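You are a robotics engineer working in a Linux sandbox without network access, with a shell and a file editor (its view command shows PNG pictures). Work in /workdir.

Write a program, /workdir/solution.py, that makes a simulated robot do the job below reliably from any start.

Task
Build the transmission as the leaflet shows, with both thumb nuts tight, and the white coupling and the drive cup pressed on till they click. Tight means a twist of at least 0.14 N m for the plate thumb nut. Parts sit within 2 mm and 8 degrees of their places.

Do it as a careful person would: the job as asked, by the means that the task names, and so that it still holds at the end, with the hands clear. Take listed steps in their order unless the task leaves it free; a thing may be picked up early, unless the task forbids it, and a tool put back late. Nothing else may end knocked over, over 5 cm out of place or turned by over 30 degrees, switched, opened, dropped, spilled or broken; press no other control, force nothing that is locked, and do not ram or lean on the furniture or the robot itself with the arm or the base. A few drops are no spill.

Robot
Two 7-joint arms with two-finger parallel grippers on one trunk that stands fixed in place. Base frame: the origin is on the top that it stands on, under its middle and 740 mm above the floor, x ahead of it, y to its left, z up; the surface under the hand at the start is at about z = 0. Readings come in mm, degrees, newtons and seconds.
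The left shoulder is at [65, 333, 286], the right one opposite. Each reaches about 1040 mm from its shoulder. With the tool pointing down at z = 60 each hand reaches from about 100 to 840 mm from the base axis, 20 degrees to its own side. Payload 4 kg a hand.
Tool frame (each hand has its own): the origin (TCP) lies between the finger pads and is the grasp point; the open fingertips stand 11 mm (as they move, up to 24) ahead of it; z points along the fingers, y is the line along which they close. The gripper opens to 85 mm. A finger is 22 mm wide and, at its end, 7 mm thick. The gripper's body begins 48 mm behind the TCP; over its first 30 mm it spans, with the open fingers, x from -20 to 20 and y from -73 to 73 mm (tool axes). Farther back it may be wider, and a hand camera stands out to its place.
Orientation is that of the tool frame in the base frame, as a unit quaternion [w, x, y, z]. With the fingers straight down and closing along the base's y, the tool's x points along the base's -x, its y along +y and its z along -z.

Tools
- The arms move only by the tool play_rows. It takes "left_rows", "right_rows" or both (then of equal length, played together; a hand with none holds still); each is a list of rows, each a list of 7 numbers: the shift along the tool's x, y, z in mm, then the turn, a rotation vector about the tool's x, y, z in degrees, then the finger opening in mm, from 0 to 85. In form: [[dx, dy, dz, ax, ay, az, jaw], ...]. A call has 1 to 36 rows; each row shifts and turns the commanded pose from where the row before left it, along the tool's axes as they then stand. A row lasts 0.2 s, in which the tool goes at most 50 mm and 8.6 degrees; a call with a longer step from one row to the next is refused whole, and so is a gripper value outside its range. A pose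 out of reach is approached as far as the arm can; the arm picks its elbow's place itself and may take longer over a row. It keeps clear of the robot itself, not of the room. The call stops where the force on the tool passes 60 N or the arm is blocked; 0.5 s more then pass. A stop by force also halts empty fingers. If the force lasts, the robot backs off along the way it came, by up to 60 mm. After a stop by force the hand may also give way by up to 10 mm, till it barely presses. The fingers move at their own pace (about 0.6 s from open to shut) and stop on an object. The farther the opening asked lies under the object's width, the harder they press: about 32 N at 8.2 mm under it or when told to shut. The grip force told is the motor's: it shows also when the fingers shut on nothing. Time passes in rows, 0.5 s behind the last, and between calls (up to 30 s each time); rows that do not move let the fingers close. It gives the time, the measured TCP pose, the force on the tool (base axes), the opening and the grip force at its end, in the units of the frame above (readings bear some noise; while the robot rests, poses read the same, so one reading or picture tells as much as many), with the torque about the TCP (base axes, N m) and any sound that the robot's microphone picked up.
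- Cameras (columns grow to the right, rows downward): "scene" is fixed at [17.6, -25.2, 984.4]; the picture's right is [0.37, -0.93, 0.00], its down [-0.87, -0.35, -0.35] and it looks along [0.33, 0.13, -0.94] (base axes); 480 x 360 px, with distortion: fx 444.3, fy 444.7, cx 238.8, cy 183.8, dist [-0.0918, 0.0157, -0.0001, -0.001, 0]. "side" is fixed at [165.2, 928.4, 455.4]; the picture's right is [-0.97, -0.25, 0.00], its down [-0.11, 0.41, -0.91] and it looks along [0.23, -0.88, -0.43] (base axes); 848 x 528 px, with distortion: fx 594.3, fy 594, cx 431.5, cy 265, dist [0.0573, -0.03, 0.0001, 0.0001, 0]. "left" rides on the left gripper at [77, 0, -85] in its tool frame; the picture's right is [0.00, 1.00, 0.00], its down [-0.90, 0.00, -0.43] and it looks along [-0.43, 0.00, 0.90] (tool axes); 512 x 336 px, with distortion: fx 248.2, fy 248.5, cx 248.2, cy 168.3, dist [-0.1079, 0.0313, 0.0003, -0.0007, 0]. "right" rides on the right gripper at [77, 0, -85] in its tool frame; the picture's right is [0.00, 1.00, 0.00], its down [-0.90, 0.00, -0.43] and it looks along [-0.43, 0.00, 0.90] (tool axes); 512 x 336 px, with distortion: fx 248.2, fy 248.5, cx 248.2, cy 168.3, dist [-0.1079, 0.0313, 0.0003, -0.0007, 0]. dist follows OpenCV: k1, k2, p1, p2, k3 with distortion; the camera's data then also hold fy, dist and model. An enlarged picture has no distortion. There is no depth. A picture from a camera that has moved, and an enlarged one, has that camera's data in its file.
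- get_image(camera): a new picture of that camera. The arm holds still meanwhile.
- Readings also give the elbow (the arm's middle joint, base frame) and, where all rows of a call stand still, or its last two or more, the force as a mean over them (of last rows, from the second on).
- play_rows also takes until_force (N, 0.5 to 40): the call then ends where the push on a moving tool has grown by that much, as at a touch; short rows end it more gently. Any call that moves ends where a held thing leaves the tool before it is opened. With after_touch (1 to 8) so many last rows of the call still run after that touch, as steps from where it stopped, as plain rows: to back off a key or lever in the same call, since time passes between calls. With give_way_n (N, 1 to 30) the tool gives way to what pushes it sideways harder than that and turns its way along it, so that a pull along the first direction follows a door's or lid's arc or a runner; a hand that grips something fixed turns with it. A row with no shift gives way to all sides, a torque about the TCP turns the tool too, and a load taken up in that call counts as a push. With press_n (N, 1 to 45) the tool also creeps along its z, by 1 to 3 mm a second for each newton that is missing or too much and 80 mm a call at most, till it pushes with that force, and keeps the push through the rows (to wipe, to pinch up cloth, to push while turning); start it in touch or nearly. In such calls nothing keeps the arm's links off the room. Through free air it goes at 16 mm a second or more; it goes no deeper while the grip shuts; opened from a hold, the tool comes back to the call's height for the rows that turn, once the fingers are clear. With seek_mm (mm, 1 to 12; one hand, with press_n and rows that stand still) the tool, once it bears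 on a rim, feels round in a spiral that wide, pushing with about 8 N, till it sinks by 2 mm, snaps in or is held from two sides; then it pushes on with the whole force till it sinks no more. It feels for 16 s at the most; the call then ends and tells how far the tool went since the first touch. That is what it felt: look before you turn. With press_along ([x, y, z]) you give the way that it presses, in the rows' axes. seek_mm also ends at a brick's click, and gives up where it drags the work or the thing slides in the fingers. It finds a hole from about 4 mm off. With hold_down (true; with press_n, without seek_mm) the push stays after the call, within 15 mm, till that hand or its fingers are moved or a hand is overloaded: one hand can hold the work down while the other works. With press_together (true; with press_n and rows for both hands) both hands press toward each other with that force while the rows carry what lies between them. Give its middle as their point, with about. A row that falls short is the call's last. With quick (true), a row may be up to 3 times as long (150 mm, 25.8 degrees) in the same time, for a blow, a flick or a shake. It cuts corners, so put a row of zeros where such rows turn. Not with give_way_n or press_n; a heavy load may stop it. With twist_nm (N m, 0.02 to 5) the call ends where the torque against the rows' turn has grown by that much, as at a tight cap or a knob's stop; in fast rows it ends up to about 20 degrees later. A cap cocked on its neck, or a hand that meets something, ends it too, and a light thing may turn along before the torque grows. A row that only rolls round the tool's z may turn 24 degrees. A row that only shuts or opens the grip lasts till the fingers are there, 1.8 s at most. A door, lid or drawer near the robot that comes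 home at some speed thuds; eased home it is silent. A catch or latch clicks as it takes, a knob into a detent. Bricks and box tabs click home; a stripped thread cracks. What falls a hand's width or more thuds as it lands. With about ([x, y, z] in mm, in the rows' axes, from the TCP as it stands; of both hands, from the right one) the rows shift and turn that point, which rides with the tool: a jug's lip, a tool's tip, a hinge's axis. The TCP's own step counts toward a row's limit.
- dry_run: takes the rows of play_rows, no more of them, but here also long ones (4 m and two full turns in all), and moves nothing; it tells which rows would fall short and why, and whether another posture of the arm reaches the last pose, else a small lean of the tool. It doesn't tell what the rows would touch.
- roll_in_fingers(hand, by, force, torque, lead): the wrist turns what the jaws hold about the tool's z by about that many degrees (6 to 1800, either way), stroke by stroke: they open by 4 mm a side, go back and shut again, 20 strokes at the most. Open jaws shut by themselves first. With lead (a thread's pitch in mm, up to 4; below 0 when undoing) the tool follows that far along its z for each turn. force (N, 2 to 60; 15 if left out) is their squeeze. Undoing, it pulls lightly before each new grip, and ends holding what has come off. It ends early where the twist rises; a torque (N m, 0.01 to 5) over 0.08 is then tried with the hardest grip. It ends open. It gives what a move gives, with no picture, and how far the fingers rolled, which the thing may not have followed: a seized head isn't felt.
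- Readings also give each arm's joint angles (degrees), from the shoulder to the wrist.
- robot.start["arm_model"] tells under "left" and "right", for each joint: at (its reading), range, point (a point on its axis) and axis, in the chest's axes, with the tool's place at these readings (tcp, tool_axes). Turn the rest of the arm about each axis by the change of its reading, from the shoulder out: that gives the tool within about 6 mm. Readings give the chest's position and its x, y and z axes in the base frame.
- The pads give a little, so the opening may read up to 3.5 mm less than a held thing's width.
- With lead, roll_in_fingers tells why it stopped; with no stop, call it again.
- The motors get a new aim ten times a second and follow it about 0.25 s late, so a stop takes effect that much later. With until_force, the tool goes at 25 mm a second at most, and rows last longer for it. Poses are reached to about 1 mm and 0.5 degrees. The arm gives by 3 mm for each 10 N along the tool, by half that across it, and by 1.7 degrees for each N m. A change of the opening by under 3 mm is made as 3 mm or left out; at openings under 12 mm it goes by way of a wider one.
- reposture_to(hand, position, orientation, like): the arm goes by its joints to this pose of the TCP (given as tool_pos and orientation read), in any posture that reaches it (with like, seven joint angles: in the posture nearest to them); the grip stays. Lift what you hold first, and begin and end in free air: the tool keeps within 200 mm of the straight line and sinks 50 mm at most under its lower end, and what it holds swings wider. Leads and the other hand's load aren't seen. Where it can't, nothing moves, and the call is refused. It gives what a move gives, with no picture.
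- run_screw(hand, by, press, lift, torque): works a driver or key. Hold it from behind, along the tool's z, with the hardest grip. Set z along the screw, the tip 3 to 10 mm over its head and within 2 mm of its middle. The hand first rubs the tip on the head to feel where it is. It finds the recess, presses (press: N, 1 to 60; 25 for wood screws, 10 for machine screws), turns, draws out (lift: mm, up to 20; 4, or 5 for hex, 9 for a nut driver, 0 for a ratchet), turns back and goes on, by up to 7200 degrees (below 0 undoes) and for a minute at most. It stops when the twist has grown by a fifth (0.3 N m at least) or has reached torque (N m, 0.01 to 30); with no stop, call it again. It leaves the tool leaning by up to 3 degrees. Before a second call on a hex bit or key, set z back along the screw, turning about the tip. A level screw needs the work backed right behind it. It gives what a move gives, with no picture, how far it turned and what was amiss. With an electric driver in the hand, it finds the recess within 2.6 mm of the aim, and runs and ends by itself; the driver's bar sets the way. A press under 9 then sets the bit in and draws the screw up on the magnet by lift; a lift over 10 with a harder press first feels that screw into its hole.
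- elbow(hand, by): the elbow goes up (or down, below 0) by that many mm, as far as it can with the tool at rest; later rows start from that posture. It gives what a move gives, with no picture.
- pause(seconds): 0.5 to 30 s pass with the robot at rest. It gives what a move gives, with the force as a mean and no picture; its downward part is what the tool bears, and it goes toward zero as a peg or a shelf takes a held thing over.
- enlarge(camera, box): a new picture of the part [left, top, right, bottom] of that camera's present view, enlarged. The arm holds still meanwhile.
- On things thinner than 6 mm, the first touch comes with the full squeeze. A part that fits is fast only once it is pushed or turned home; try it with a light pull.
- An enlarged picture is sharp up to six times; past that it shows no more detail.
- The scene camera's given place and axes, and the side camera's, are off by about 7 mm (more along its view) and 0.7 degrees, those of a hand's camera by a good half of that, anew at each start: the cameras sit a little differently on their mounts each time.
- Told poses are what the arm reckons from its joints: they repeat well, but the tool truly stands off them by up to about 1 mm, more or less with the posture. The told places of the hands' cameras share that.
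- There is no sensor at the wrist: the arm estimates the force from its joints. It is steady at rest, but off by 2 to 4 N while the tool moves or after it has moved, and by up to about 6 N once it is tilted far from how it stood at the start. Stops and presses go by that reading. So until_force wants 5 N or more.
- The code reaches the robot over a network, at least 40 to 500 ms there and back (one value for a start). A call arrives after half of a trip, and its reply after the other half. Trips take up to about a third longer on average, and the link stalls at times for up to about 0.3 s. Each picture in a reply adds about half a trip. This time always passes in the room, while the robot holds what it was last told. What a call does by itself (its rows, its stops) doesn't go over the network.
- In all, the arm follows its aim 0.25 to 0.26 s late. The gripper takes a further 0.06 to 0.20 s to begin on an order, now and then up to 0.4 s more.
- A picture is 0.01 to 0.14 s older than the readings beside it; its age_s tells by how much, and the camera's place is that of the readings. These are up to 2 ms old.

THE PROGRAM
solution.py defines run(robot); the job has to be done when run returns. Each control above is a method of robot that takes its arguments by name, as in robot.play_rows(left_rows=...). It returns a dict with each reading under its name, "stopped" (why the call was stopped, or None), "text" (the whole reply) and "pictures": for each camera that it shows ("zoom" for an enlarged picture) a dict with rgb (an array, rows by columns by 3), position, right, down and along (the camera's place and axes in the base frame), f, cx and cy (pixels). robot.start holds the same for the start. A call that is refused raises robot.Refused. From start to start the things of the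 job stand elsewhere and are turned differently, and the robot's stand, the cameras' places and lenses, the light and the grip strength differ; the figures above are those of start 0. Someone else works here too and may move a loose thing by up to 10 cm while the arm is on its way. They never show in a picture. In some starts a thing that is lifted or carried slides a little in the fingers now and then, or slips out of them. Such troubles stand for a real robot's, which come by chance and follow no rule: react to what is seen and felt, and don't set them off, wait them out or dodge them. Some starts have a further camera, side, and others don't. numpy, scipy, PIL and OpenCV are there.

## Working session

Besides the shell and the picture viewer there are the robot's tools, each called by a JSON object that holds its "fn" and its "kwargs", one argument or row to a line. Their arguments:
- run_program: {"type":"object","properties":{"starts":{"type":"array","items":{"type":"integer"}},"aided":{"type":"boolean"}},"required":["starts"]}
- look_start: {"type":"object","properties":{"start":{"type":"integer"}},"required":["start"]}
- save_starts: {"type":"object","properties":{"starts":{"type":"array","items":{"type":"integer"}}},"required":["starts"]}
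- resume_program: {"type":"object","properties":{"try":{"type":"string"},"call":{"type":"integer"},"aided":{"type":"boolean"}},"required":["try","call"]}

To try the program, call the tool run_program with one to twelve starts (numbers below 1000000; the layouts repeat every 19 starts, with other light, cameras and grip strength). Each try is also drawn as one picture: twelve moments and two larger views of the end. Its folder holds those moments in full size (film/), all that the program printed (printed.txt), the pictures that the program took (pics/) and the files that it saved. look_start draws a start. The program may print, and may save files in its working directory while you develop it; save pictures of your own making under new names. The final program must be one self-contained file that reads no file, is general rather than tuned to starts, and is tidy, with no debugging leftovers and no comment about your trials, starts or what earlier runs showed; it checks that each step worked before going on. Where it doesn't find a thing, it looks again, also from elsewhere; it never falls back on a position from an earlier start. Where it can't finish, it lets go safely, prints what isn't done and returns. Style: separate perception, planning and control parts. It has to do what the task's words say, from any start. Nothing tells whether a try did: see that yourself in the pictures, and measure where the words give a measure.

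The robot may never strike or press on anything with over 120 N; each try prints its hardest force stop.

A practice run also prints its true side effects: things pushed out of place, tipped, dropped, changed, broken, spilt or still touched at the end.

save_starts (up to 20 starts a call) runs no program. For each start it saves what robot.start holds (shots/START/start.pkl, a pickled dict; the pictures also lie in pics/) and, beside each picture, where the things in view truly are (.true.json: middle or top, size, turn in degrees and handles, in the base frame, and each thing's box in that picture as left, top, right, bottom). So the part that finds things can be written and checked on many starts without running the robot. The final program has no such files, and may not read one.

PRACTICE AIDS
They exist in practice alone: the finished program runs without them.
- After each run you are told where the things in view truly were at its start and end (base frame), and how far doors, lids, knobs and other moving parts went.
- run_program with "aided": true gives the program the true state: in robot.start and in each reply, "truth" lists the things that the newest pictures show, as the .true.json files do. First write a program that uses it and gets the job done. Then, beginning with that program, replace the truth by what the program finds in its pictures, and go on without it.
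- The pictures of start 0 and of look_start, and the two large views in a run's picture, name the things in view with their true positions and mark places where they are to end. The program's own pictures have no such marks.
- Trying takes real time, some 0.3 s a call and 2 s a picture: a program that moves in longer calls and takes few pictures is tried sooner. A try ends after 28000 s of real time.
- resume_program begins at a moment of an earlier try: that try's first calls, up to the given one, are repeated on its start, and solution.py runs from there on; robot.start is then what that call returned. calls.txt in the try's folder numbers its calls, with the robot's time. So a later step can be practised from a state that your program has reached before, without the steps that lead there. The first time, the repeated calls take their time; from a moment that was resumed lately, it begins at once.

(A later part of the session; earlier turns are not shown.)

```bash
cd /workdir; cat src/d_scene.py
```

```text
# ======================================================================================
# Perception: what lies on the table
# ======================================================================================

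CELL = 2.0
CLUTTER_TOP = 19.0
SURE, LIKELY = 0.45, 0.2  # scores of a part that needs no second guess, and of one that counts at all


@dataclass(eq=False)
class Scene:
    """What is known of the table and the things on it."""
    right: float = -430.0  # the table's edges, beyond which there may be walls
    left: float = 430.0
    far: float = 600.0
    leaflet: Solid = None
    mats: list = field(default_factory=list)
    leads: list = field(default_factory=list)
    clutter: list = field(default_factory=list)
    base: np.ndarray = None
    loose: list = field(default_factory=list)
    slots: list = field(default_factory=leaflet_steps)

    def floor(self, points):
        """The height of the table or mat under points."""
        level = np.zeros(points.shape[:-1])
        for mat in self.mats:
            level[mat.distance(points * (1, 1, 0) + (0, 0, 1)) <= 0] = MAT_TOP
        return level

    def assembly(self):
        if self.base is None:
            return []
        return [part_at(BASE, self.base)] + [part_at(s.kind, s.pose(self.base)) for s in self.slots if s.filled]

    def fixtures(self):
        return [*COLUMNS.values(), *MAST] + [self.leaflet] * (self.leaflet is not None)

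    def needed(self, kind):
        return sum(slot.kind is kind and not slot.filled for slot in self.slots)

    def missing(self, kind):
        return self.needed(kind) - sum(part.kind is kind for part in self.loose)


class Overhead:
    """A map of one level over the table, with each colour's share of the views that show a cell."""

    def __init__(self, views, hiders, level=MAT_TOP):
        fields = [view.on_level(grid(*((0, size) for size in view.rgb.shape[1::-1])), level) for view in views]
        low, high = np.vstack(fields).min(0) // CELL * CELL, np.vstack(fields).max(0)
        xs, ys = np.arange(max(low[0], -40), min(high[0], 760), CELL), np.arange(max(low[1], -800), min(high[1], 800), CELL)
        self.cells = grid(xs, ys, [level]).reshape(len(xs), len(ys), 3)
        votes = np.zeros((len(Colour), len(xs), len(ys)), np.float32)
        for view, corners in zip(views, fields):
            i, j = np.nonzero(np.outer((xs > corners[:, 0].min()) & (xs < corners[:, 0].max()),
                                       (ys > corners[:, 1].min()) & (ys < corners[:, 1].max())))
            shown = view.shows(self.cells[i, j], hiders)
            i, j = i[shown], j[shown]
            columns, rows = np.round(view.project(self.cells[i, j])).astype(int).T
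            votes[view.colours[rows, columns], i, j] += 1 / view.grain(corners.mean(0)) ** 2
        self.seen = votes.sum(0) > 0
        self.shares = votes / np.maximum(votes.sum(0), 1e-6)
        self.bare = self.shares[Colour.WOOD] + self.shares[Colour.MAT] > 0.55

    def blobs(self, mask, thinnest, smallest):
        """The cells of each patch in a mask, the largest first."""
        size = round(thinnest / CELL)
        labels, _ = ndimage.label(ndimage.binary_opening(mask, np.ones((size, size))))
        found = [self.cells[where][labels[where] == number]
                 for number, where in enumerate(ndimage.find_objects(labels), 1)]
        return sorted((cells for cells in found if len(cells) * CELL ** 2 >= smallest), key=len, reverse=True)

    def on_table(self, scene):
        x, y = self.cells[..., 0], self.cells[..., 1]
        return self.seen & (y > scene.right + 8) & (y < scene.left - 8) & (x < scene.far - 8)


def rectangle(cells):
    """The pose (x along the long side), length and width of the smallest rectangle round cells."""
    (x, y), (length, width), angle = cv2.minAreaRect(cells[:, :2].astype(np.float32))
    if width > length:
        length, width, angle = width, length, angle + 90
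    return shift(x, y) @ turn("z", angle), length + CELL, width + CELL


def slab(cells, rim, top):
    pose, length, width = rectangle(cells)
    return box((-length / 2 - rim, -width / 2 - rim, -10), (length / 2 + rim, width / 2 + rim, top), pose)


def on_mats(scene, chart):
    """The cells that lie within a mat's wooden rim."""
    inside = scene.floor(chart.cells) > 0
    return ndimage.binary_erosion(inside, iterations=4) & chart.seen


def read_room(scene, views):
    """Finds the table's edges, the mats, the leads and the leaflet."""
    chart = Overhead(views, [*COLUMNS.values(), *MAST])

    def extent(axis, share):
        bare = chart.bare.sum(1 - axis) / np.maximum(chart.seen.sum(1 - axis), 50)
        places = np.moveaxis(chart.cells, axis, 0)[ndimage.median_filter(bare, 9) > share, 0, axis]
        return places.min(), places.max()

    (scene.right, scene.left), scene.far = extent(1, 0.45), extent(0, 0.25)[1]
    teal = ndimage.binary_closing(chart.shares[Colour.MAT] >= 0.5, np.ones((5, 5)))
    scene.mats = [slab(cells, 2.5, MAT_TOP) for cells in chart.blobs(teal, 6, 5000)]
    bright = chart.shares[[Colour.BLUE, Colour.BRASS, Colour.OTHER]].sum(0) > 0.4
    scene.leads = [slab(cells, 6, CLUTTER_TOP) for cells in chart.blobs(bright & on_mats(scene, chart), 2, 400)
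                   if rectangle(cells)[1] > 130]
    for cells in chart.blobs(chart.on_table(scene) & ~chart.bare, 10, 24000)[:1]:
        rows = np.unique(cells[:, 1])
        front = np.array([cells[cells[:, 1] == y, 0].min() for y in rows])
        slope = np.median((front[40:] - front[:-40]) / (rows[40:] - rows[:-40]))
        offset = np.median(front - slope * rows)
        edge = rows[abs(front - slope * rows - offset) < 10]
        middle = (edge[0] + edge[-1]) / 2
        foot = shift(offset + slope * middle - 2, middle) @ turn("z", -math.degrees(math.atan(slope)))
        scene.leaflet = leaflet_stand(foot, (edge[-1] - edge[0]) * math.hypot(1, slope) + 8)


def views_of(point, views, hiders=(), most=3):
    """The views that show a place best: those with the finest grain that hold its surroundings too."""
    around = point + grid((-14, 0, 14), (-14, 0, 14), (0, 15))
    shares = [view.shows(around, hiders).mean() for view in views]
    ranked = sorted((view.grain(point) / share ** 3, k) for k, (view, share) in enumerate(zip(views, shares))
                    if share > 0.4)
    chosen = []
    for _, k in ranked:
        if all(np.linalg.norm(views[k].eye - other.eye) > 10 for other in chosen):
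            chosen.append(views[k])
    return chosen[:most]


def colour_share(colours, points, views, hiders=()):
    """The share of the visible points that have one of the colours."""
    seen = [sample(view.colours, view.project(points)[None], cv2.INTER_NEAREST)[0][view.shows(points, hiders)]
            for view in views]
    return np.isin(np.concatenate(seen), colours).sum() / max(sum(map(len, seen)), 1)


def find_plate(kind, views, scene, hiders):
    """The base or the loose upper plate: the red patch that its outline fits best."""
    chart, best = Overhead(views, hiders), None
    for cells in chart.blobs(ndimage.binary_closing(chart.shares[Colour.RED] >= 0.4, np.ones((5, 5))), 10, 3000):
        rough, _, _ = rectangle(cells)
        ends = apply(rough, [(-60, 0, 20), (0, 0, 20), (60, 0, 20)])
        chosen = list(dict.fromkeys(view for end in ends for view in views_of(end, views, hiders, 2)))
        levels = [0] if kind is BASE else [PLATE_REST, scene.floor(ends).max()]
        for level, flip in itertools.product(levels, (0, 180)):
            poses = [shift(z=level) @ rough @ turn("z", flip + a) for a in span(4, 2)]
            pose = search(kind.shape, poses, grid(span(24, 2), span(24, 2), [0]), chosen, 2, hiders)
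            pose = fit(kind.shape, pose, chosen, (5, 5, 0.3, 0.1, 0.1, 3), hiders, (4, 3, 2, 1.5, 1))
            score = agreement(kind.shape, pose, chosen, hiders, 2 if kind is BASE else 1)
            margin = apply(pose, grid(span(80, 8), (-35, 35), [16 if kind is BASE else 0]))
            on_block = colour_share((Colour.WOOD, Colour.MAT), margin, chosen) < 0.5
            if score > (best.score if best else LIKELY) and on_block == (kind is BASE):
                best = part_at(kind, pose, score)
    return best


def colour_match(kind, pose, views):
    """How well a part's silhouette holds its colours and stands out from its surroundings."""
    fitting, own, apart = [], [], []
    for view in views:
        covered = view.silhouette(kind.shape, pose)
        size = 2 * max(1, round(1.2 / view.grain(pose[:3, 3]))) + 1
        grown = cv2.dilate(covered, np.ones((size, size)))
        inside = view.colours[covered > 0]
        outside = view.colours[cv2.dilate(grown, np.ones((size, size))) > grown]
        if len(inside) > 50 and len(outside):
            fitting.append(np.isin(inside, (*kind.colours, Colour.GLARE)).mean())
            own.append((inside == kind.colours[0]).mean() + 0.4 * (inside == Colour.GLARE).mean())
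            apart.append(np.isin(outside, (Colour.WOOD, Colour.MAT, Colour.RED)).mean())
    if not own:
        return 0.0
    proof = min(max(own) / 0.25, 1)
    return np.mean(fitting) * (0.6 + 0.4 * proof) * (0.3 + 0.7 * np.mean(apart))


def rated(kind, pose, views, hiders):
    usual = 1 if lean(pose) < 10 else 0.85
    if kind is BEARING and pose[2, 3] < PEG_SHOULDER - 3.5:
        usual *= 0.85
    return part_at(kind, pose, usual * agreement(kind.shape, pose, views, hiders) * colour_match(kind, pose, views))


def seek_upright(kind, cells, views, scene, hiders):
    """The best upright pose of a kind with its axis through one of the cells."""
    middle, found = cells.mean(0) * (1, 1, 0), []
    levels = {*scene.floor(middle + grid(span(12, 6), span(12, 6), [0])), *[PEG_SHOULDER] * (kind is BEARING)}
    for level in levels:
        pose = search(kind.shape, [shift(*middle[:2], level)], cells * (1, 1, 0) - middle, views, 1.2, hiders)
        pose = fit(kind.shape, pose, views, (3, 3, 0.3, 0.2, 0.2, 1), hiders, (2, 1.5, 1, 0.7))
        found.append(rated(kind, pose, views, hiders))
    return max(found, key=lambda part: part.score)


def seek_fallen(kind, cells, views, scene, hiders):
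    """The best pose of a kind that lies or leans with its middle over one of the cells."""
    middle, found = cells.mean(0) * (1, 1, 0), []
    for tilt in kind.rests:
        poses = []
        for way in range(0, 360, 15):
            pose = shift(*middle) @ turn("z", way) @ turn("y", tilt) @ shift(*-kind.shape.middle)
            rims = apply(pose, kind.shape.edges[:, :3])
            poses.append(shift(z=(scene.floor(rims) - rims[:, 2]).max()) @ pose)
        pose = search(kind.shape, poses, cells * (1, 1, 0) - middle, views[:2], 1.5, hiders)
        pose = fit(kind.shape, pose, views, (3, 3, 0.3, 1, 3, 10), hiders, (3, 2.5, 2, 1.5, 1.2, 1, 0.7),
                   axes=turn("z", heading(pose @ turn("y", -90))))
        found.append(rated(kind, pose, views, hiders))
    return max(found, key=lambda part: part.score)


def patches(scene, views, hiders):
    """The patches of cells that may be parts. Steel mirrors the table, so that only a sleeve's top shows."""
    found = []
    for level in (14, 34):
        chart = Overhead(views, hiders, level)
        leads = np.zeros(chart.seen.shape, bool)
        for lead in scene.leads:
            leads |= lead.distance(chart.cells * (1, 1, 0)) < 0
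        for cells in chart.blobs(chart.on_table(scene) & ~chart.bare & ~leads, 6, 90):
            known = any(np.linalg.norm(other[:, :2] - cells[:, :2].mean(0), axis=1).min() < 5 for other in found)
            if rectangle(cells)[1] < 130 and not known:
                found.append(cells)
    return found


def find_round_parts(scene, views, wanted):
    """Adds the small parts that the views show to the scene, as many of each kind as are wanted."""
    wanted, tried = dict(wanted), {}
    while any(wanted.values()):
        hiders = scene.fixtures() + scene.assembly() + scene.loose
        guesses = []
        for cells in patches(scene, views, hiders):
            near = [solid for solid in hiders if solid.distance(cells).min() < 60]
            chosen = views_of(cells.mean(0), views, near)
            if chosen:
                key = cells.tobytes()
                if key not in tried:
                    tried[key] = guess_parts([k for k in wanted if wanted[k]], cells, chosen, scene, near)
                guesses += tried[key]
        added = []
        for part in sorted(guesses, key=lambda part: -part.score):
            clear = all(other.distance(part.middle) > 4 for other in scene.loose)
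            if wanted[part.kind] and clear and part.score > max(LIKELY, 0.6 * added[0].score if added else 0):
                wanted[part.kind] -= 1
                scene.loose.append(part)
                added.append(part)
        if not added:
            break


def guess_parts(kinds, cells, views, scene, hiders):
    """Poses of the kinds that could account for a patch of cells."""
    reach = np.unique((cells[:, None] + grid((-8, 0, 8), (-8, 0, 8), [0])).reshape(-1, 3), axis=0)
    kinds = [kind for kind in kinds if colour_share((kind.colours[0], Colour.GLARE), reach, views) > 0.02]
    guesses = [seek_upright(kind, reach, views, scene, hiders) for kind in kinds]
    if all(part.score < SURE for part in guesses) and len(cells) * CELL ** 2 > 150:
        guesses += [seek_fallen(kind, reach, views, scene, hiders) for kind in kinds]
    return guesses


def read_clutter(scene, views):
    """Notes whatever else stands on the mats or the table: holders and pegs."""
    chart = Overhead(views, scene.fixtures() + scene.assembly() + scene.loose + scene.leads)
    odd = chart.blobs(on_mats(scene, chart) & (chart.shares[Colour.WOOD] > 0.3), 2, 8)
    odd += chart.blobs(chart.on_table(scene) & ~chart.bare, 6, 150)
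    scene.clutter = [slab(cells, 0, CLUTTER_TOP) for cells in odd]
    scene.clutter += [post(5, 0, PEG_SHOULDER + BEARING.height - 0.5, part.pose @ shift(z=-PEG_SHOULDER))
                      for part in scene.loose if part.kind is BEARING and part.pose[2, 3] > PEG_SHOULDER - 2]


def settled(part, views, hiders):
    """A part found roughly, measured finely in close views."""
    pose = part.pose
    if part.kind is PLATE:
        pose = fit(part.shape, pose, views, (3, 3, 2, 0.5, 0.5, 3), hiders, (2.5, 2, 1.5, 1, 0.7, 0.5))
        return part_at(PLATE, pose, agreement(part.shape, pose, views, hiders))
    if lean(pose) < 10:
        pose = fit(part.shape, pose, views, (2, 2, 2, 0.3, 0.3, 1), hiders)
    else:
        pose = fit(part.shape, pose, views, (2, 2, 1, 1, 6, 6), hiders, axes=turn("z", heading(pose @ turn("y", -90))))
    return rated(part.kind, pose, views, hiders)


def neighbours(part, scene):
    return [other for other in scene.fixtures() + scene.assembly() + scene.loose
            if other is not part and other.distance(part.middle) < 120]


def find_again(part, views, scene):
    """A loose part as close views show it, or None if it is no longer near its place."""
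    kind, hiders = part.kind, neighbours(part, scene)
    if kind is PLATE:
        pose = search(kind.shape, [part.pose @ turn("z", a) for a in span(2, 1)],
                      grid(span(8, 1), span(8, 1), span(2, 2)), views, 1, hiders)
        found = settled(part_at(kind, pose), views, hiders)
    else:
        cells = part.middle + grid(span(11, 1), span(11, 1), [0])
        found = settled(seek_upright(kind, cells, views, scene, hiders), views, hiders)
        if found.score < SURE or lean(part.pose) > 10:
            fallen = settled(seek_fallen(kind, cells[::2], views, scene, hiders), views, hiders)
            found = max(found, fallen, key=lambda guess: guess.score)
    return found if found.score > LIKELY else None


def find_base_again(views, scene):
    """The base's pose in close views of the assembly, or None if it is no longer near its place."""
    base, *built = scene.assembly()
    lead = next((part for part in built if part.kind is PLATE), base)
    hiders = [part for part in (base, *built) if part is not lead]
    pose = search(lead.shape, [lead.pose @ turn("z", a) for a in span(1.5, 1.5)],
                  grid(span(7, 0.8), span(7, 0.8), span(1.5, 1.5)), views, 0.8, hiders)
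    pose = fit(lead.shape, pose, views, (3, 3, 1.5, 0.15, 0.15, 2), hiders, (2, 1.5, 1, 0.7, 0.5, 0.4))
    if agreement(lead.shape, pose, views, hiders) < 0.35:
        return None
    return pose @ inverse(lead.pose) @ base.pose


def find_seat(slot, views, scene):
    """A slot's pose, measured on the very part that it is to go on or into."""
    parts = scene.assembly()
    host = min((part for part in parts if part.kind is slot.host),
               key=lambda part: np.linalg.norm(part.middle - slot.pose(scene.base)[:3, 3]))
    hiders = [part for part in parts if part is not host]
    pose = fit(host.shape, host.pose, views, (0.7, 0.7, 0.3, 0.05, 0.05, 0.3), hiders, (1, 0.7, 0.5, 0.4))
    return pose @ inverse(host.pose) @ slot.pose(scene.base)


def find_in_hand(kind, expected, tool, views):
    """A held part as the hand's camera sees it. It may have slid or turned between the pads."""
    shape, pivot = kind.shape, tool @ shift(z=20)
    poses = [pivot @ turn("y", angle) @ inverse(pivot) @ expected for angle in (0, -6, 6, -12, 12, -20, 20)]
    shifts = grid(span(6, 0.5), [0], span(8, 0.5)) @ tool[:3, :3].T
    guesses = []
    for start in (expected, search(shape, poses[:1], shifts, views, 0.4), search(shape, poses, shifts, views, 0.4)):
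        pose = fit(shape, start, views, (2, 0.6, 2, 0.5, 3, 0.7), (), (1.2, 1, 0.7, 0.5, 0.4, 0.3, 0.3), expected, tool)
        guesses.append(part_at(kind, pose, agreement(shape, pose, views, (), 0.2)))
    guesses[0].score *= 1.1
    return max(guesses, key=lambda guess: guess.score)


def find_in_slot(slot, views, scene):
    """The slot's part as it sits at or near its place."""
    shape, seat = slot.kind.shape, slot.pose(scene.base)
    hiders = [part for part in scene.assembly() if not np.allclose(part.pose, seat) or part.kind is not slot.kind]
    guesses = []
    for start in (seat, search(shape, [seat], grid(span(3, 1), span(3, 1), np.arange(0, 10)), views, 0.6, hiders)):
        pose = fit(shape, start, views, (2, 2, 3, 4, 4, 1), hiders, (1.2, 1, 0.7, 0.5, 0.4, 0.4))
        guesses.append(part_at(slot.kind, pose, agreement(shape, pose, views, hiders)))
    return max(guesses, key=lambda guess: guess.score)
```

```bash
cd /workdir; cat src/e_plan.py src/f_grasp.py
```

```text
# ======================================================================================
# Planning: reach
# ======================================================================================

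class Chain:
    """The kinematics of one arm."""

    def __init__(self, start, hand):
        model, chest = start["arm_model"][hand], np.array(start["chest position"], float)
        self.zero, self.limits = np.array(model["at"], float), np.array(model["range"], float)
        self.points, self.axes = np.array(model["point"]) + chest, unit(np.array(model["axis"], float))
        self.tool = frame(np.array(model["tool_axes"]).T, model["tcp"] + chest)
        self.crosses = [np.cross(np.eye(3), axis) for axis in self.axes]

    def forward(self, joints):
        """The tool's pose, and a point on and the direction of each joint's axis."""
        rotation, offset, points, axes = np.eye(3), np.zeros(3), [], []
        for angle, point, axis, cross in zip(np.radians(joints - self.zero), self.points, self.axes, self.crosses):
            points.append(rotation @ point + offset)
            axes.append(rotation @ axis)
            rotation = rotation @ (np.eye(3) + math.sin(angle) * cross + (1 - math.cos(angle)) * cross @ cross)
            offset = points[-1] - rotation @ point
        return frame(rotation, offset) @ self.tool, np.array(points), np.array(axes)

    def solve(self, pose, near=None):
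        """The joint angles for a tool pose with the elbow up, or None if the joints don't allow it."""
        wrist = pose[:3, 3] - WRIST_LENGTH * pose[:3, 2] - self.points[1]
        if not 230 < np.linalg.norm(wrist) < 735:
            return None
        if near is None:
            azimuth = math.degrees(math.atan2(wrist[1], wrist[0])) * self.axes[0][2]
            near = np.array([azimuth, 30, 0, 100, 0, 50, 0])
            near[6] = heading(inverse(self.forward(near)[0]) @ pose) * np.sign(self.axes[6] @ self.tool[:3, 2])
        joints = np.array(near, float)
        for _ in range(25):
            now, points, axes = self.forward(joints)
            error = np.r_[pose[:3, 3] - now[:3, 3],
                          300 * Rotation.from_matrix(pose[:3, :3] @ now[:3, :3].T).as_rotvec(),
                          -300 * math.radians(joints[2])]
            if abs(error).max() < 0.3:
                joints = (joints + 180) % 360 - 180
                return joints if self.margin(joints) > 0 else None
            slope = np.vstack([np.cross(axes, now[:3, 3] - points).T, 300 * axes.T, 300 * np.eye(7)[2]])
            step = np.linalg.solve(slope.T @ slope + 50 * np.eye(7), slope.T @ error)
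            joints += np.degrees(step / max(1, abs(step).max() / 0.5))
        return None

    def margin(self, joints):
        """How far the joints are from their ends, from a stretched elbow and from a straight wrist."""
        ends = np.minimum(joints - self.limits[:, 0], self.limits[:, 1] - joints) - (5, 5, 5, 2.5, 5, 4, 12)
        return min(ends.min(), joints[3] - 18, abs(joints[5]) - 9)


# ======================================================================================
# Planning: free room and routes
# ======================================================================================

PARKED = np.array([0.0, -10, 0, 68, 0, 62, 0])
TRAVEL_HEIGHT = 100.0  # of the lowest point of hand and load; the finished transmission is lower


def gap(points, solids, radii=0.0):
    """The least distance from points, or from balls round them, to solids."""
    least = 60.0
    low, high = points.min(0), points.max(0)
    for solid in solids:
        middle = solid.middle
        if np.linalg.norm(np.clip(middle, low, high) - middle) < solid.shape.size + np.max(radii) + least:
            least = min(least, (solid.distance(points) - radii).min())
    return least


def arm_solids(chain, joints):
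    """An arm at rest, as the other one has to keep clear of it."""
    tool, points, _ = chain.forward(joints)
    bones = ((points[1], points[3], 60), (points[3], points[5], 58), (points[5], tool[:3, 3], 80))
    return [post(radius, -50, np.linalg.norm(end - start) + 40, along(start, end)) for start, end, radius in bones]


class Room:
    """The free room of one arm, with one loose part left out."""

    def __init__(self, scene, hand, chain, other_arm, without=None):
        self.chain, self.column = chain, COLUMNS[hand]
        walls = [box((-900, -2000, -800), (2000, scene.right, 2000)), box((-900, scene.left, -800), (2000, 2000, 2000)),
                 box((scene.far + 20, -2000, -800), (2000, 2000, 2000))]
        self.hard = walls + other_arm + [solid for solid in scene.fixtures() if solid is not self.column]
        self.ground = scene.mats + [box((-900, -2000, -50), (2000, 2000, 0))]
        self.built = scene.assembly()
        self.things = [part for part in scene.loose if part is not without] + scene.clutter + scene.leads

    def link_gap(self, postures):
        """How far the arm's links stay from everything, over several postures."""
        joints = np.array([self.chain.forward(posture) for posture in postures], dtype=object)
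        tools, points = np.stack(joints[:, 0]), np.stack(joints[:, 1])
        flange = tools[:, :3, 3] - 190 * tools[:, :3, 2]
        upper = np.linspace(points[:, 1], points[:, 3], 9)[2:].reshape(-1, 3)
        lower = np.vstack([np.linspace(points[:, 3], points[:, 5], 8), np.linspace(points[:, 5], flange, 4)]).reshape(-1, 3)
        return min(gap(np.vstack([upper, lower]), self.hard + self.ground + self.built + self.things, 54),
                   gap(lower, [self.column], 50))

    def hand_cost(self, tool, opening, width):
        """A price for how near the hand comes to things on its way down and as it shuts; None if too near."""
        spread = apply(tool, hand_points(opening))
        closing = np.vstack([spread, apply(tool, hand_points(width))])
        if gap(closing, self.ground + self.built) < 0.8:
            return None
        swept = np.vstack([closing] + [spread + (0, 0, rise) for rise in (14, 35, 70)])
        things, hard = gap(swept, self.things), gap(swept, self.hard + [self.column])
        if things < 1.5 or hard < 8 or gap(swept, self.built) < 0.8:
            return None
        return max(0, 8 - things) / 2.5 + max(0, 30 - hard) / 8

    def posture(self, tool, near=None):
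        """The joint angles for a tool pose and a price for them, or None if the arm can't stand so."""
        joints = self.chain.solve(tool, near)
        if joints is None or (room := self.link_gap([joints])) < 5:
            return None
        return joints, max(0, 14 - self.chain.margin(joints)) / 5 + max(0, 30 - room) / 10

    def everything(self):
        return self.hard + [self.column] + self.ground + self.built + self.things

    def stand(self, tool, outline):
        """The joint angles for a tool pose in free air, or None."""
        found = self.posture(tool) if gap(apply(tool, outline), self.everything()) > 10 else None
        return found[0] if found else None

    def passable(self, start, end, outline):
        """Whether the straight way between two postures is free for the arm and the points of hand and load."""
        postures = np.linspace(start, end, math.ceil(abs(end - start).max() / 5) + 2)
        tools = [self.chain.forward(posture)[0] for posture in postures]

        def hand_gap(chosen):
            return gap(np.vstack([apply(tool, outline) for tool in chosen]), self.everything())

        at_ends = min(hand_gap([tools[0], tools[-1]]), self.link_gap([start, end]))
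        return min(hand_gap(tools), self.link_gap(postures)) > min(18, at_ends - 2)

    def route(self, start, end, outline):
        """The postures by which the arm gets from one to another."""
        if self.passable(start, end, outline):
            return [end]
        vias = [PARKED]
        for share, rise in itertools.product((0.5, 0, 1), (60, 150, 260)):
            between = start + share * (end - start)
            tool = shift(z=rise) @ self.chain.forward(between)[0]
            inward = (330, 0.55 * self.column.pose[1, 3], tool[2, 3]) - tool[:3, 3]
            for pull in (0, 0.5, 1):
                found = self.posture(shift(*(pull * inward)) @ tool, between)
                vias += [found[0]] if found and found[1] < 3 else []
        nodes = [start, *vias, end]
        free = cache(lambda a, b: self.passable(nodes[a], nodes[b], outline))
        ways = [(0, *via, len(nodes) - 1) for count in (1, 2)
                for via in itertools.permutations(range(1, len(nodes) - 1), count)]
        for way in sorted(ways, key=lambda way: sum(20 + abs(nodes[a] - nodes[b])[:6].max() for a, b in zip(way, way[1:]))):
            if free(*way[:2]) and free(*way[-2:]) and free(*way[1:3]):
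                return [nodes[k] for k in way[1:]]
        raise Trouble("there is no free way for the arm")


# ======================================================================================
# Planning: where to look from
# ======================================================================================

def camera_at(camera, position, tilt=0.0, yaw=180.0):
    """The tool's pose, fingers down, that puts its camera at a position."""
    facing = turn("z", yaw) @ turn("y", tilt) @ TOOL_DOWN
    return shift(*(position - (facing @ camera.mount)[:3, 3])) @ facing


def survey_poses(hand, camera):
    """Poses from which a hand's camera sees its half of the table."""
    side = np.sign(COLUMNS[hand].pose[1, 3])
    return [camera_at(camera, (x, side * y, 420), tilt)
            for x, y, tilt in ((460, 330, 13), (460, 110, 13), (300, 110, 0), (310, 330, 0))]


def calibration_poses(hand, base):
    """Poses that show the base from several sides and distances."""
    side = np.sign(COLUMNS[hand].pose[1, 3])
    return [shift(base[0, 3] + off, base[1, 3] + 0.7 * off, z) @ turn("z", 180 + side * yaw) @ TOOL_DOWN
            for yaw, off, z in ((-90, 0, 135), (0, 0, 200), (0, 30, 135), (0, -40, 135), (90, 0, 135), (170, 0, 135))]


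def lookouts(room, camera, hover, outline, riders, hiders, points):
    """Two poses near a hover pose from which the camera shows points well, and from different sides."""
    middle, choices = points.mean(0), []
    upright = frame(Rotation.align_vectors([(0, 0, -1)], [hover[:3, 2]])[0].as_matrix() @ hover[:3, :3], hover[:3, 3])
    offsets = [(0, 0)] + [(reach * math.cos(a), reach * math.sin(a))
                          for reach in (45, 75, 110) for a in np.radians(range(0, 360, 30))]
    for (pose, worth), offset in itertools.product(((hover, 1), (shift(z=30) @ upright, 0.5)), offsets):
        tool = shift(*offset) @ pose
        shown = camera.would_show(points, tool, hiders + [Solid(rider.shape, tool @ rider.pose) for rider in riders])
        choices.append((worth * shown ** 2 / (1 + math.hypot(*offset) / 200), tool))
    chosen = []
    for _ in range(2):
        def merit(choice):
            rays = [unit((tool @ camera.mount)[:3, 3] - middle) for tool in (choice[1], *chosen)]
            return choice[0] * min(angle_between(*rays), 22) if chosen else choice[0]

        free = (tool for _, tool in sorted(choices, key=merit, reverse=True) if room.stand(tool, outline) is not None)
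        chosen += itertools.islice(free, 1)
    if len(chosen) < 2:
        raise Trouble("there is no place to look from")
    return chosen[::-1]


# ======================================================================================
# Planning: grips and transfers
# ======================================================================================

@dataclass(eq=False)
class Grip:
    tool: np.ndarray  # in the part's frame
    width: float
    tilt: float
    cost: float


@cache
def grips(kind):
    """The ways to hold a kind of part, the best first."""
    if kind is PLATE:
        return [Grip(TOOL_DOWN @ shift(z=-fingertip(56)), 56, 0, 0)]
    found = []
    tilts = (0, 5, -5, 10, -10, 15, -15, 22, -22, 30, 40, 50, 60, -40, 75, 90, -60, -90)
    for (rank, (z0, z1, width)), tilt, share in itertools.product(enumerate(kind.zones), tilts, (1, 0.7, 1.5)):
        tip, axis = fingertip(width), grid([0], [0], np.arange(z0, z1, 0.25) + 0.125)
        low_side = -np.sign(tilt)
        exits = [(0, 0)] if abs(tilt) < 22 else [(5, 0), (9, 0)] if abs(tilt) < 45 else [(9, 0), (11, 3), (11, 6)]
        for across, behind in exits:
            lowest = z1 - min(share * kind.hold, z1 - z0)
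            tool = shift(z=lowest) @ turn("y", tilt) @ TOOL_DOWN @ shift(-low_side * across, 0, behind - tip)
            local = apply(inverse(tool), axis)
            depth = np.minimum(PAD_HALF_WIDTH - abs(local[:, 0]), tip - local[:, 2])
            contact = 0.25 * (depth > 0).sum()
            clear = kind.shape.distance(apply(tool, hand_points(width + 3))).min() > 0
            if clear and contact > 0.6 * kind.hold and depth.max() > 2.5 and (share <= 1 or tilt):
                cost = abs(tilt) / (12 if tilt > 0 else 8) + 4 * max(0, 1 - contact / kind.hold) + 1.5 * rank
                found.append(Grip(tool, width, tilt, cost + max(0, 4 - depth.max()) / 2 + 0.2 * (share > 1)))
    return sorted(found, key=lambda grip: grip.cost)


@dataclass(eq=False)
class Stance:
    """How the hand stands at a part's pose, and over it."""
    part: np.ndarray
    opening: float
    rise: float
    joints: np.ndarray
    cost: float


@dataclass(eq=False)
class Transfer:
    """Which hand takes which part, and how. Without a slot, the part is only stood upright for a better grip."""
    hand: str
    part: Part
    grip: Grip
    pick: Stance
    place: Stance
    slot: Slot
    cost: float


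def spins(pose, kind):
    """The poses that a part can't be told from, as far as they offer a grip from above."""
    if kind is PLATE:
        return [pose]
    flipped = pose @ shift(z=kind.height) @ turn("x", 180)
    ends = [end for end in (pose, flipped) if lean(end) < 105] if kind.reversible else [pose]
    return [spun_like(end, turn("y", -90) if lean(end) > 10 else np.eye(4)) @ turn("z", angle)
            for end in ends for angle in range(0, 360, 15)]


def alike(part, model):
    """Of the poses that a part can't be told from, the one that is turned most like a model."""
    pose = part.pose
    if part.kind is PLATE:
        return pose
    if part.kind.reversible and pose[:3, 2] @ model[:3, 2] < 0:
        pose = pose @ shift(z=part.kind.height) @ turn("x", 180)
    return spun_like(pose, model)


def centred(pose, grip):
    """A part's pose in the tool's frame, after the pads have pushed it into their middle."""
    planned = inverse(grip.tool)
    error = untwist(pose @ grip.tool)
    return twist(error * (1, 0, 1, 0, 1, 0)) @ planned


def best_stance(room, kind, poses, grip, openings, near, mouth=0.0):
    """The cheapest way to stand at one of a part's poses with a grip, or None."""
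    best = None
    for pose in poses:
        tool = pose @ grip.tool
        if lean(tool) < 88 or (found := room.posture(tool)) is None:
            continue
        joints, cost = found
        cost += abs(joints[6] - near[6]) / 250 + (180 - lean(tool)) / 40
        if best and cost >= best.cost:
            continue
        costs = [(price + 0.7 * k, opening) for k, opening in enumerate(openings)
                 if (price := room.hand_cost(tool, opening, grip.width)) is not None]
        lowest = min(apply(tool, hand_points(openings[0]))[:, 2].min(), Solid(kind.shape, pose).corners()[:, 2].min())
        rise = max(TRAVEL_HEIGHT - lowest, mouth + 25 - pose[2, 3])
        if costs and (above := room.posture(shift(z=rise) @ tool, joints)):
            cost += min(costs)[0] + above[1] / 2
            if best is None or cost < best.cost:
                best = Stance(pose, min(costs)[1], rise, above[0], cost)
    return best


def free_spots(scene, most=4):
    """Bare places on the table, far from other things and within easy reach."""
    places = grid(np.arange(140, 460, 20), np.arange(-300, 301, 20), [3])
    solids = scene.fixtures() + scene.assembly() + scene.mats + scene.loose + scene.clutter
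    room = np.minimum(np.min([solid.distance(places) for solid in solids], 0), 55) - abs(places[:, 1]) / 50
    spots = []
    for k in np.argsort(-room):
        if room[k] > 20 and all(np.linalg.norm(places[k] - spot) > 60 for spot in spots):
            spots.append(places[k])
    return [shift(*spot[:2]) for spot in spots[:most]]


def plan_transfer(scene, slot, rooms, postures, busy):
    """The cheapest transfer of a loose part into a slot. rooms(hand, part) gives an arm's free room."""
    kind, seat = slot.kind, shift(z=slot.kind.drop) @ slot.pose(scene.base)
    parts = [part for part in scene.loose if part.kind is kind]
    if not parts:
        raise Trouble(f"no {kind.name} is in sight")

    def cheapest(choices, targets, goal):
        best = None
        for grip, hand in itertools.product(choices, postures):
            least = grip.cost + 1.5 * (hand != busy)
            for turned, part in itertools.product(range(1 + (kind is PLATE)), parts):
                if best and least + 1.5 >= best.cost:
                    continue
                held = Grip(turn("z", 180 * turned) @ grip.tool, grip.width, grip.tilt, grip.cost)
                room, wide = rooms(hand, part), [min(grip.width + extra, FULL_OPENING) for extra in (16, 9)]
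                pick = best_stance(room, kind, spins(part.pose, kind), held, wide, postures[hand])
                if pick is None or best and least + pick.cost >= best.cost:
                    continue
                place = best_stance(room, kind, targets, held, [grip.width + 8], pick.joints, slot.mouth)
                if place and (best is None or least + pick.cost + place.cost < best.cost):
                    best = Transfer(hand, part, held, pick, place, goal, least + pick.cost + place.cost)
        return best

    plan = cheapest([grip for grip in grips(kind) if abs(grip.tilt) <= kind.most_tilt], spins(seat, kind), slot)
    plan = plan or cheapest(grips(kind), [pose for spot in free_spots(scene) for pose in spins(spot, kind)[::2]], None)
    if plan is None:
        raise Trouble(f"the {kind.name} is out of reach")
    return plan
```

```bash
cd /workdir; cat src/g_arm.py src/h_job.py
```

```text
# ======================================================================================
# Control: one arm
# ======================================================================================

TOUCH = 6.0  # N; the least push that the arm tells from its own friction


class Link:
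    """The calls to the robot, and the newest readings."""

    def __init__(self, robot):
        self.robot, self.readings = robot, dict(robot.start)

    def call(self, control, **arguments):
        try:
            reply = getattr(self.robot, control)(**arguments)
        except self.robot.Refused as refusal:
            raise Trouble(f"{control} was refused: {refusal}") from None
        self.readings.update(reply)
        return reply


class Arm:
    """One arm. Its moves are reckoned from the commanded pose, about which friction scatters the true one."""

    def __init__(self, link, hand):
        self.link, self.hand = link, hand
        start = link.robot.start
        self.chain, self.camera = Chain(start, hand), Camera(start["pictures"][hand], self.told)
        self.aim, self.samples = self.pose, 1
        self.jaw = min(self.opening, FULL_OPENING)
        self.load = None  # the held part, with its pose in the tool's frame

    def reading(self, name):
        return np.array(self.link.readings[f"{self.hand}_{name}"], float)

    @property
    def told(self):
        rotation = Rotation.from_quat(np.roll(self.reading("orientation"), -1))
        return frame(rotation.as_matrix(), self.reading("tool_pos"))

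    @property
    def pose(self):
        return shift(*self.camera.bias) @ self.told

    @property
    def joints(self):
        return self.reading("joint angles")

    @property
    def opening(self):
        return float(self.reading("grip_width"))

    def riders(self, tool=np.eye(4)):
        """The fingers and the held part."""
        fingers = Solid(finger_shape(self.opening), tool)
        return [fingers, part_at(self.load.kind, tool @ self.load.pose)] if self.load else [fingers]

    def outline(self):
        """Points on the hand and the held part, in the tool's frame."""
        points = [hand_points(round(min(self.opening, FULL_OPENING)))[::4]]
        points += [apply(self.load.pose, self.load.shape.edges[::5, :3])] if self.load else []
        return np.vstack(points)

    def arrive(self, goal=None):
        """Averages the measured pose into the commanded one; without a goal, the two are taken to agree."""
        if goal is None or np.linalg.norm((self.pose - goal)[:3, 3]) > 2:
            self.aim, self.samples = self.pose, 1
        else:
            self.samples = min(self.samples + 1, 5)
            self.aim = goal @ twist(untwist(inverse(goal) @ self.pose) / self.samples)

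    def play(self, rows, **options):
        rows = [[float(value) for value in row] + [float(self.jaw)] for row in rows]
        return self.link.call("play_rows", **{f"{self.hand}_rows": rows}, **options)

    def move(self, goal, stride=40.0, **options):
        """Goes straight to a pose. Returns why the move was stopped, or None."""
        whole = untwist(inverse(self.aim) @ goal)
        count = max(1, math.ceil(max(np.linalg.norm(whole[:3]) / stride, np.linalg.norm(whole[3:]) / 8)))
        poses = [twist(whole * k / count) for k in range(count + 1)]
        rows = [untwist(inverse(a) @ b) for a, b in zip(poses, poses[1:])]
        stops = (self.play(rows[first:first + 36], **options)["stopped"] for first in range(0, count, 36))
        stopped = next(filter(None, stops), None)
        self.arrive(None if stopped else goal)
        return stopped

    def go(self, goal, stride=40.0):
        """Goes straight to a pose through free air."""
        if stopped := self.move(goal, stride):
            raise Trouble(f"the {self.hand} arm was stopped: {stopped}")

    def rise(self, height, stride=25.0):
        self.go(shift(z=height) @ self.aim, stride)

    def feel(self, goal, stride=2.0):
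        """Goes straight to a pose, or till it touches something. Returns whether it did."""
        return bool(self.move(goal, stride, until_force=TOUCH))

    def press(self, force, rows=np.zeros((3, 6)), **options):
        """Pushes straight down with a force through the rows."""
        reply = self.play(rows, press_n=force, press_along=(-self.pose[2, :3]).tolist(), **options)
        self.arrive()
        return reply

    def swing(self, goal, joints):
        """Goes to a pose by the joints."""
        quaternion = np.roll(Rotation.from_matrix(goal[:3, :3]).as_quat(), 1)
        reply = self.link.call("reposture_to", hand=self.hand, position=(goal[:3, 3] - self.camera.bias).tolist(),
                               orientation=quaternion.tolist(), like=joints.tolist())
        self.samples = 1
        self.arrive(goal)
        if reply["stopped"]:
            raise Trouble(f"the {self.hand} arm was stopped: {reply['stopped']}")

    def set_jaw(self, opening):
        self.jaw = min(max(opening, 0.0), FULL_OPENING)
        self.play([np.zeros(6)])

    def picture(self, box, see_load=False):
        reply = self.link.call("enlarge", camera=self.hand, box=[int(round(value)) for value in box])
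        self.camera.learn(reply["pictures"]["zoom"], self.told)
        view = View(reply["pictures"]["zoom"], self.camera)
        view.blockers = self.riders(view.tool)[:1 if see_load else None]
        return view

    def look_at(self, points, see_load=False):
        return self.picture(self.camera.box_around(points, self.pose), see_load)


# ======================================================================================
# Control: both arms, travel and looking round
# ======================================================================================

SURVEY_BOXES = ((80, 0, 256, 116), (240, 0, 416, 116), (80, 104, 256, 220), (240, 104, 416, 220))


class Crew:
    """Both arms, of which one works while the other is parked."""

    def __init__(self, robot, scene):
        self.link, self.scene = Link(robot), scene
        self.arms = {hand: Arm(self.link, hand) for hand in COLUMNS}
        self.busy = None

    def room(self, hand, without=None):
        other = next(arm for arm in self.arms.values() if arm.hand != hand)
        return Room(self.scene, hand, self.arms[hand].chain, arm_solids(other.chain, PARKED), without)

    def postures(self):
        return {hand: arm.joints if hand == self.busy else PARKED for hand, arm in self.arms.items()}

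    def begin(self):
        """Lifts both hands high over the table and parks the right one."""
        for arm in self.arms.values():
            arm.rise(max(0, 330 - arm.aim[2, 3]))
        self.swing(self.arms["right"], PARKED)
        self.busy = "left"

    def engage(self, hand):
        if self.busy != hand:
            self.park()
        self.busy = hand
        return self.arms[hand]

    def park(self):
        if self.busy:
            arm = self.arms[self.busy]
            self.travel(arm, arm.chain.forward(PARKED)[0], PARKED)
        self.busy = None

    def swing(self, arm, joints, goal=None, splits=2):
        """Goes straight in the joints' space, in two halves where the whole way is refused."""
        goal, start = arm.chain.forward(joints)[0] if goal is None else goal, arm.joints
        try:
            arm.swing(goal, joints)
        except Trouble:
            if not splits or abs(arm.joints - start).max() > 0.5:
                raise
            self.swing(arm, (start + joints) / 2, None, splits - 1)
            self.swing(arm, joints, goal, splits - 1)

    def travel(self, arm, goal, joints):
        *vias, _ = self.room(arm.hand).route(arm.joints, joints, arm.outline())
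        for via in vias:
            self.swing(arm, via)
        if abs(joints - arm.joints).max() < 25:
            arm.go(goal, 30)
        else:
            self.swing(arm, joints, goal)

    def visit(self, arm, poses):
        """Goes to each of the poses at which the arm can stand, and yields there."""
        for pose in poses:
            joints = self.room(arm.hand).stand(pose, arm.outline())
            if joints is not None:
                self.travel(arm, pose, joints)
                yield pose

    def survey(self, hand, poses):
        arm = self.engage(hand)
        return [arm.picture(box) for _ in self.visit(arm, poses) for box in SURVEY_BOXES]

    def look(self, arm, hover, points):
        """Two close views of points, from poses near a hover pose."""
        scene = self.scene
        hiders = [solid for solid in scene.fixtures() + scene.loose if solid.distance(points.mean(0)) > 5]
        poses = lookouts(self.room(arm.hand), arm.camera, hover, arm.outline(), arm.riders(), hiders, points)
        return [arm.look_at(points) for _ in self.visit(arm, poses)]
# ======================================================================================
# Control: taking and fitting parts
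# ======================================================================================

def surroundings(part, margin):
    """Points in and round a part."""
    low, high = part.shape.low - margin, part.shape.high + margin
    return apply(part.pose, grid(*(np.linspace(a, b, 4) for a, b in zip(low, high))))


class Handling:
    """One transfer, from the look at the loose part to the check of it in its slot."""

    def __init__(self, crew, plan):
        self.crew, self.scene, self.plan = crew, crew.scene, plan
        self.arm, self.kind = crew.engage(plan.hand), plan.part.kind

    def hover(self, stance):
        return shift(z=stance.rise) @ stance.part @ self.plan.grip.tool

    def take(self):
        arm, plan, scene = self.arm, self.plan, self.scene
        arm.set_jaw(plan.pick.opening)
        views = self.crew.look(arm, self.hover(plan.pick), surroundings(plan.part, 8))
        part = find_again(plan.part, views, scene)
        if part is None:
            scene.loose.remove(plan.part)
            raise Trouble(f"the {self.kind.name} is no longer where it was")
        plan.part.pose = part.pose
        pose = alike(part, plan.pick.part)
        if angle_between(pose[:3, 2], plan.pick.part[:3, 2]) > 12:
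            raise Trouble(f"the {self.kind.name} lies differently")
        tool = pose @ plan.grip.tool
        self.crew.travel(arm, shift(z=plan.pick.rise) @ tool, plan.pick.joints)
        clearance = part.corners()[:, 2].max() + 6 - apply(tool, arm.outline())[:, 2].min()
        arm.go(shift(z=clearance) @ tool, 25)
        views.append(arm.look_at(surroundings(part, 4)))
        part = settled(part, views, neighbours(plan.part, scene))
        pose = alike(part, pose)
        if arm.feel(pose @ plan.grip.tool, 4):
            arm.rise(plan.pick.rise)
            raise Trouble(f"the fingers met something beside the {self.kind.name}")
        arm.set_jaw(plan.grip.width - 9)
        if not -4 < arm.opening - plan.grip.width < 2.5:
            arm.set_jaw(plan.pick.opening)
            arm.rise(plan.pick.rise)
            raise Trouble(f"the fingers did not shut on the {self.kind.name}")
        arm.load = part_at(self.kind, centred(inverse(arm.pose) @ pose, plan.grip))
        scene.loose.remove(plan.part)
        arm.rise(12, 4)
        arm.rise(plan.pick.rise - 12, 15)
        self.check_load()

    def check_load(self):
        arm = self.arm
        view = arm.look_at(surroundings(arm.riders(arm.pose)[1], 4), see_load=True)
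        found = find_in_hand(self.kind, view.tool @ arm.load.pose, view.tool, [view])
        arm.load = part_at(self.kind, inverse(view.tool) @ found.pose)

    def tool_for(self, seat, height):
        """The tool's pose with the held part's foot at a height over a seat."""
        return shift(z=height) @ alike(part_at(self.kind, seat), self.plan.place.part) @ inverse(self.arm.load.pose)

    def fit(self):
        arm, plan, scene, slot = self.arm, self.plan, self.scene, self.plan.slot
        face = apply(scene.base, grid(span(80, 20), span(28, 14), (LOWER_TOP, slot.mouth)))
        views = self.crew.look(arm, self.hover(plan.place), face)
        base = find_base_again(views, scene)
        if base is None:
            raise Trouble("the base is no longer where it was")
        scene.base, depth = base, slot.mouth - slot.z
        seat = find_seat(slot, views, scene)
        self.crew.travel(arm, self.tool_for(seat, plan.place.rise), plan.place.joints)
        arm.go(self.tool_for(seat, depth + 18), 15)
        views.append(arm.look_at(apply(seat, grid((-30, 30), (-28, 28), [slot.mouth - slot.z]))))
        self.check_load()
        seat = find_seat(slot, views, scene)
        arm.go(self.tool_for(seat, depth + 6), 6)
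        self.insert(seat)
        arm.set_jaw(plan.place.opening)
        arm.load = None
        arm.rise(plan.place.rise)
        views = self.crew.look(arm, self.hover(plan.place), surroundings(part_at(self.kind, seat), 8))
        found = find_in_slot(slot, views, scene)
        slot.filled = True

    def over(self, seat):
        """How far the held part's foot is over a seat."""
        return (self.arm.pose @ self.arm.load.pose - seat)[2, 3]

    def insert(self, seat):
        arm, kind = self.arm, self.kind
        arm.feel(self.tool_for(seat, -4))
        print("   over", self.over(seat), (self.arm.pose @ self.arm.load.pose - seat)[:2, 3])
        if kind is NUT:
            for _ in range(3):
                reply = arm.link.call("roll_in_fingers", hand=arm.hand, by=1440, force=15, torque=0.2, lead=1.0)
                print(reply["text"][:1600])
                print("   over", self.over(seat))
            arm.arrive()
        elif kind in (CUP, COUPLING):
            for force in (12, 20, 30):
                print(arm.press(force)["text"][:1200])
                print("   over", self.over(seat))
        elif self.over(seat) > kind.drop + 1.5 - 1.5 * (kind is BEARING):
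            print(arm.press(8, seek_mm=3)["text"][:1200])
            print("   over", self.over(seat))


# ======================================================================================
# The job
# ======================================================================================

class Job:
    def __init__(self, robot):
        self.scene = Scene()
        self.crew = Crew(robot, self.scene)

    def explore(self):
        crew, scene, views = self.crew, self.scene, []
        crew.begin()
        for hand, arm in crew.arms.items():
            seen = crew.survey(hand, survey_poses(hand, arm.camera))
            arm.camera.wood = wood_tint(seen)
            views += seen
        read_room(scene, views)
        base = find_plate(BASE, views, scene, scene.fixtures())
        if base is None:
            raise GiveUp("the base is not in sight")
        scene.base = base.pose
        for hand in reversed(crew.arms):
            arm = crew.engage(hand)
            face = apply(scene.base, grid((-90, 90), (-30, 30), [LOWER_TOP]))
            close = [arm.look_at(face) for _ in crew.visit(arm, calibration_poses(hand, scene.base))]
            scene.base = calibrate(arm.camera, close, scene.base, scene.fixtures())
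        read_room(scene, views)
        scene.loose.append(find_plate(PLATE, views, scene, scene.fixtures() + scene.assembly()))
        find_round_parts(scene, views, {kind: scene.missing(kind) for kind in ROUND_KINDS})
        read_clutter(scene, views)

    def step(self, slot):
        crew = self.crew
        handling = Handling(crew, plan_transfer(self.scene, slot, crew.room, crew.postures(), crew.busy))
        handling.take()
        handling.fit()

    def build(self):
        for slot in self.scene.slots:
            if not slot.filled:
                self.step(slot)
        self.crew.park()


def run(robot):
    job = Job(robot)
    job.explore()
    job.build()
```

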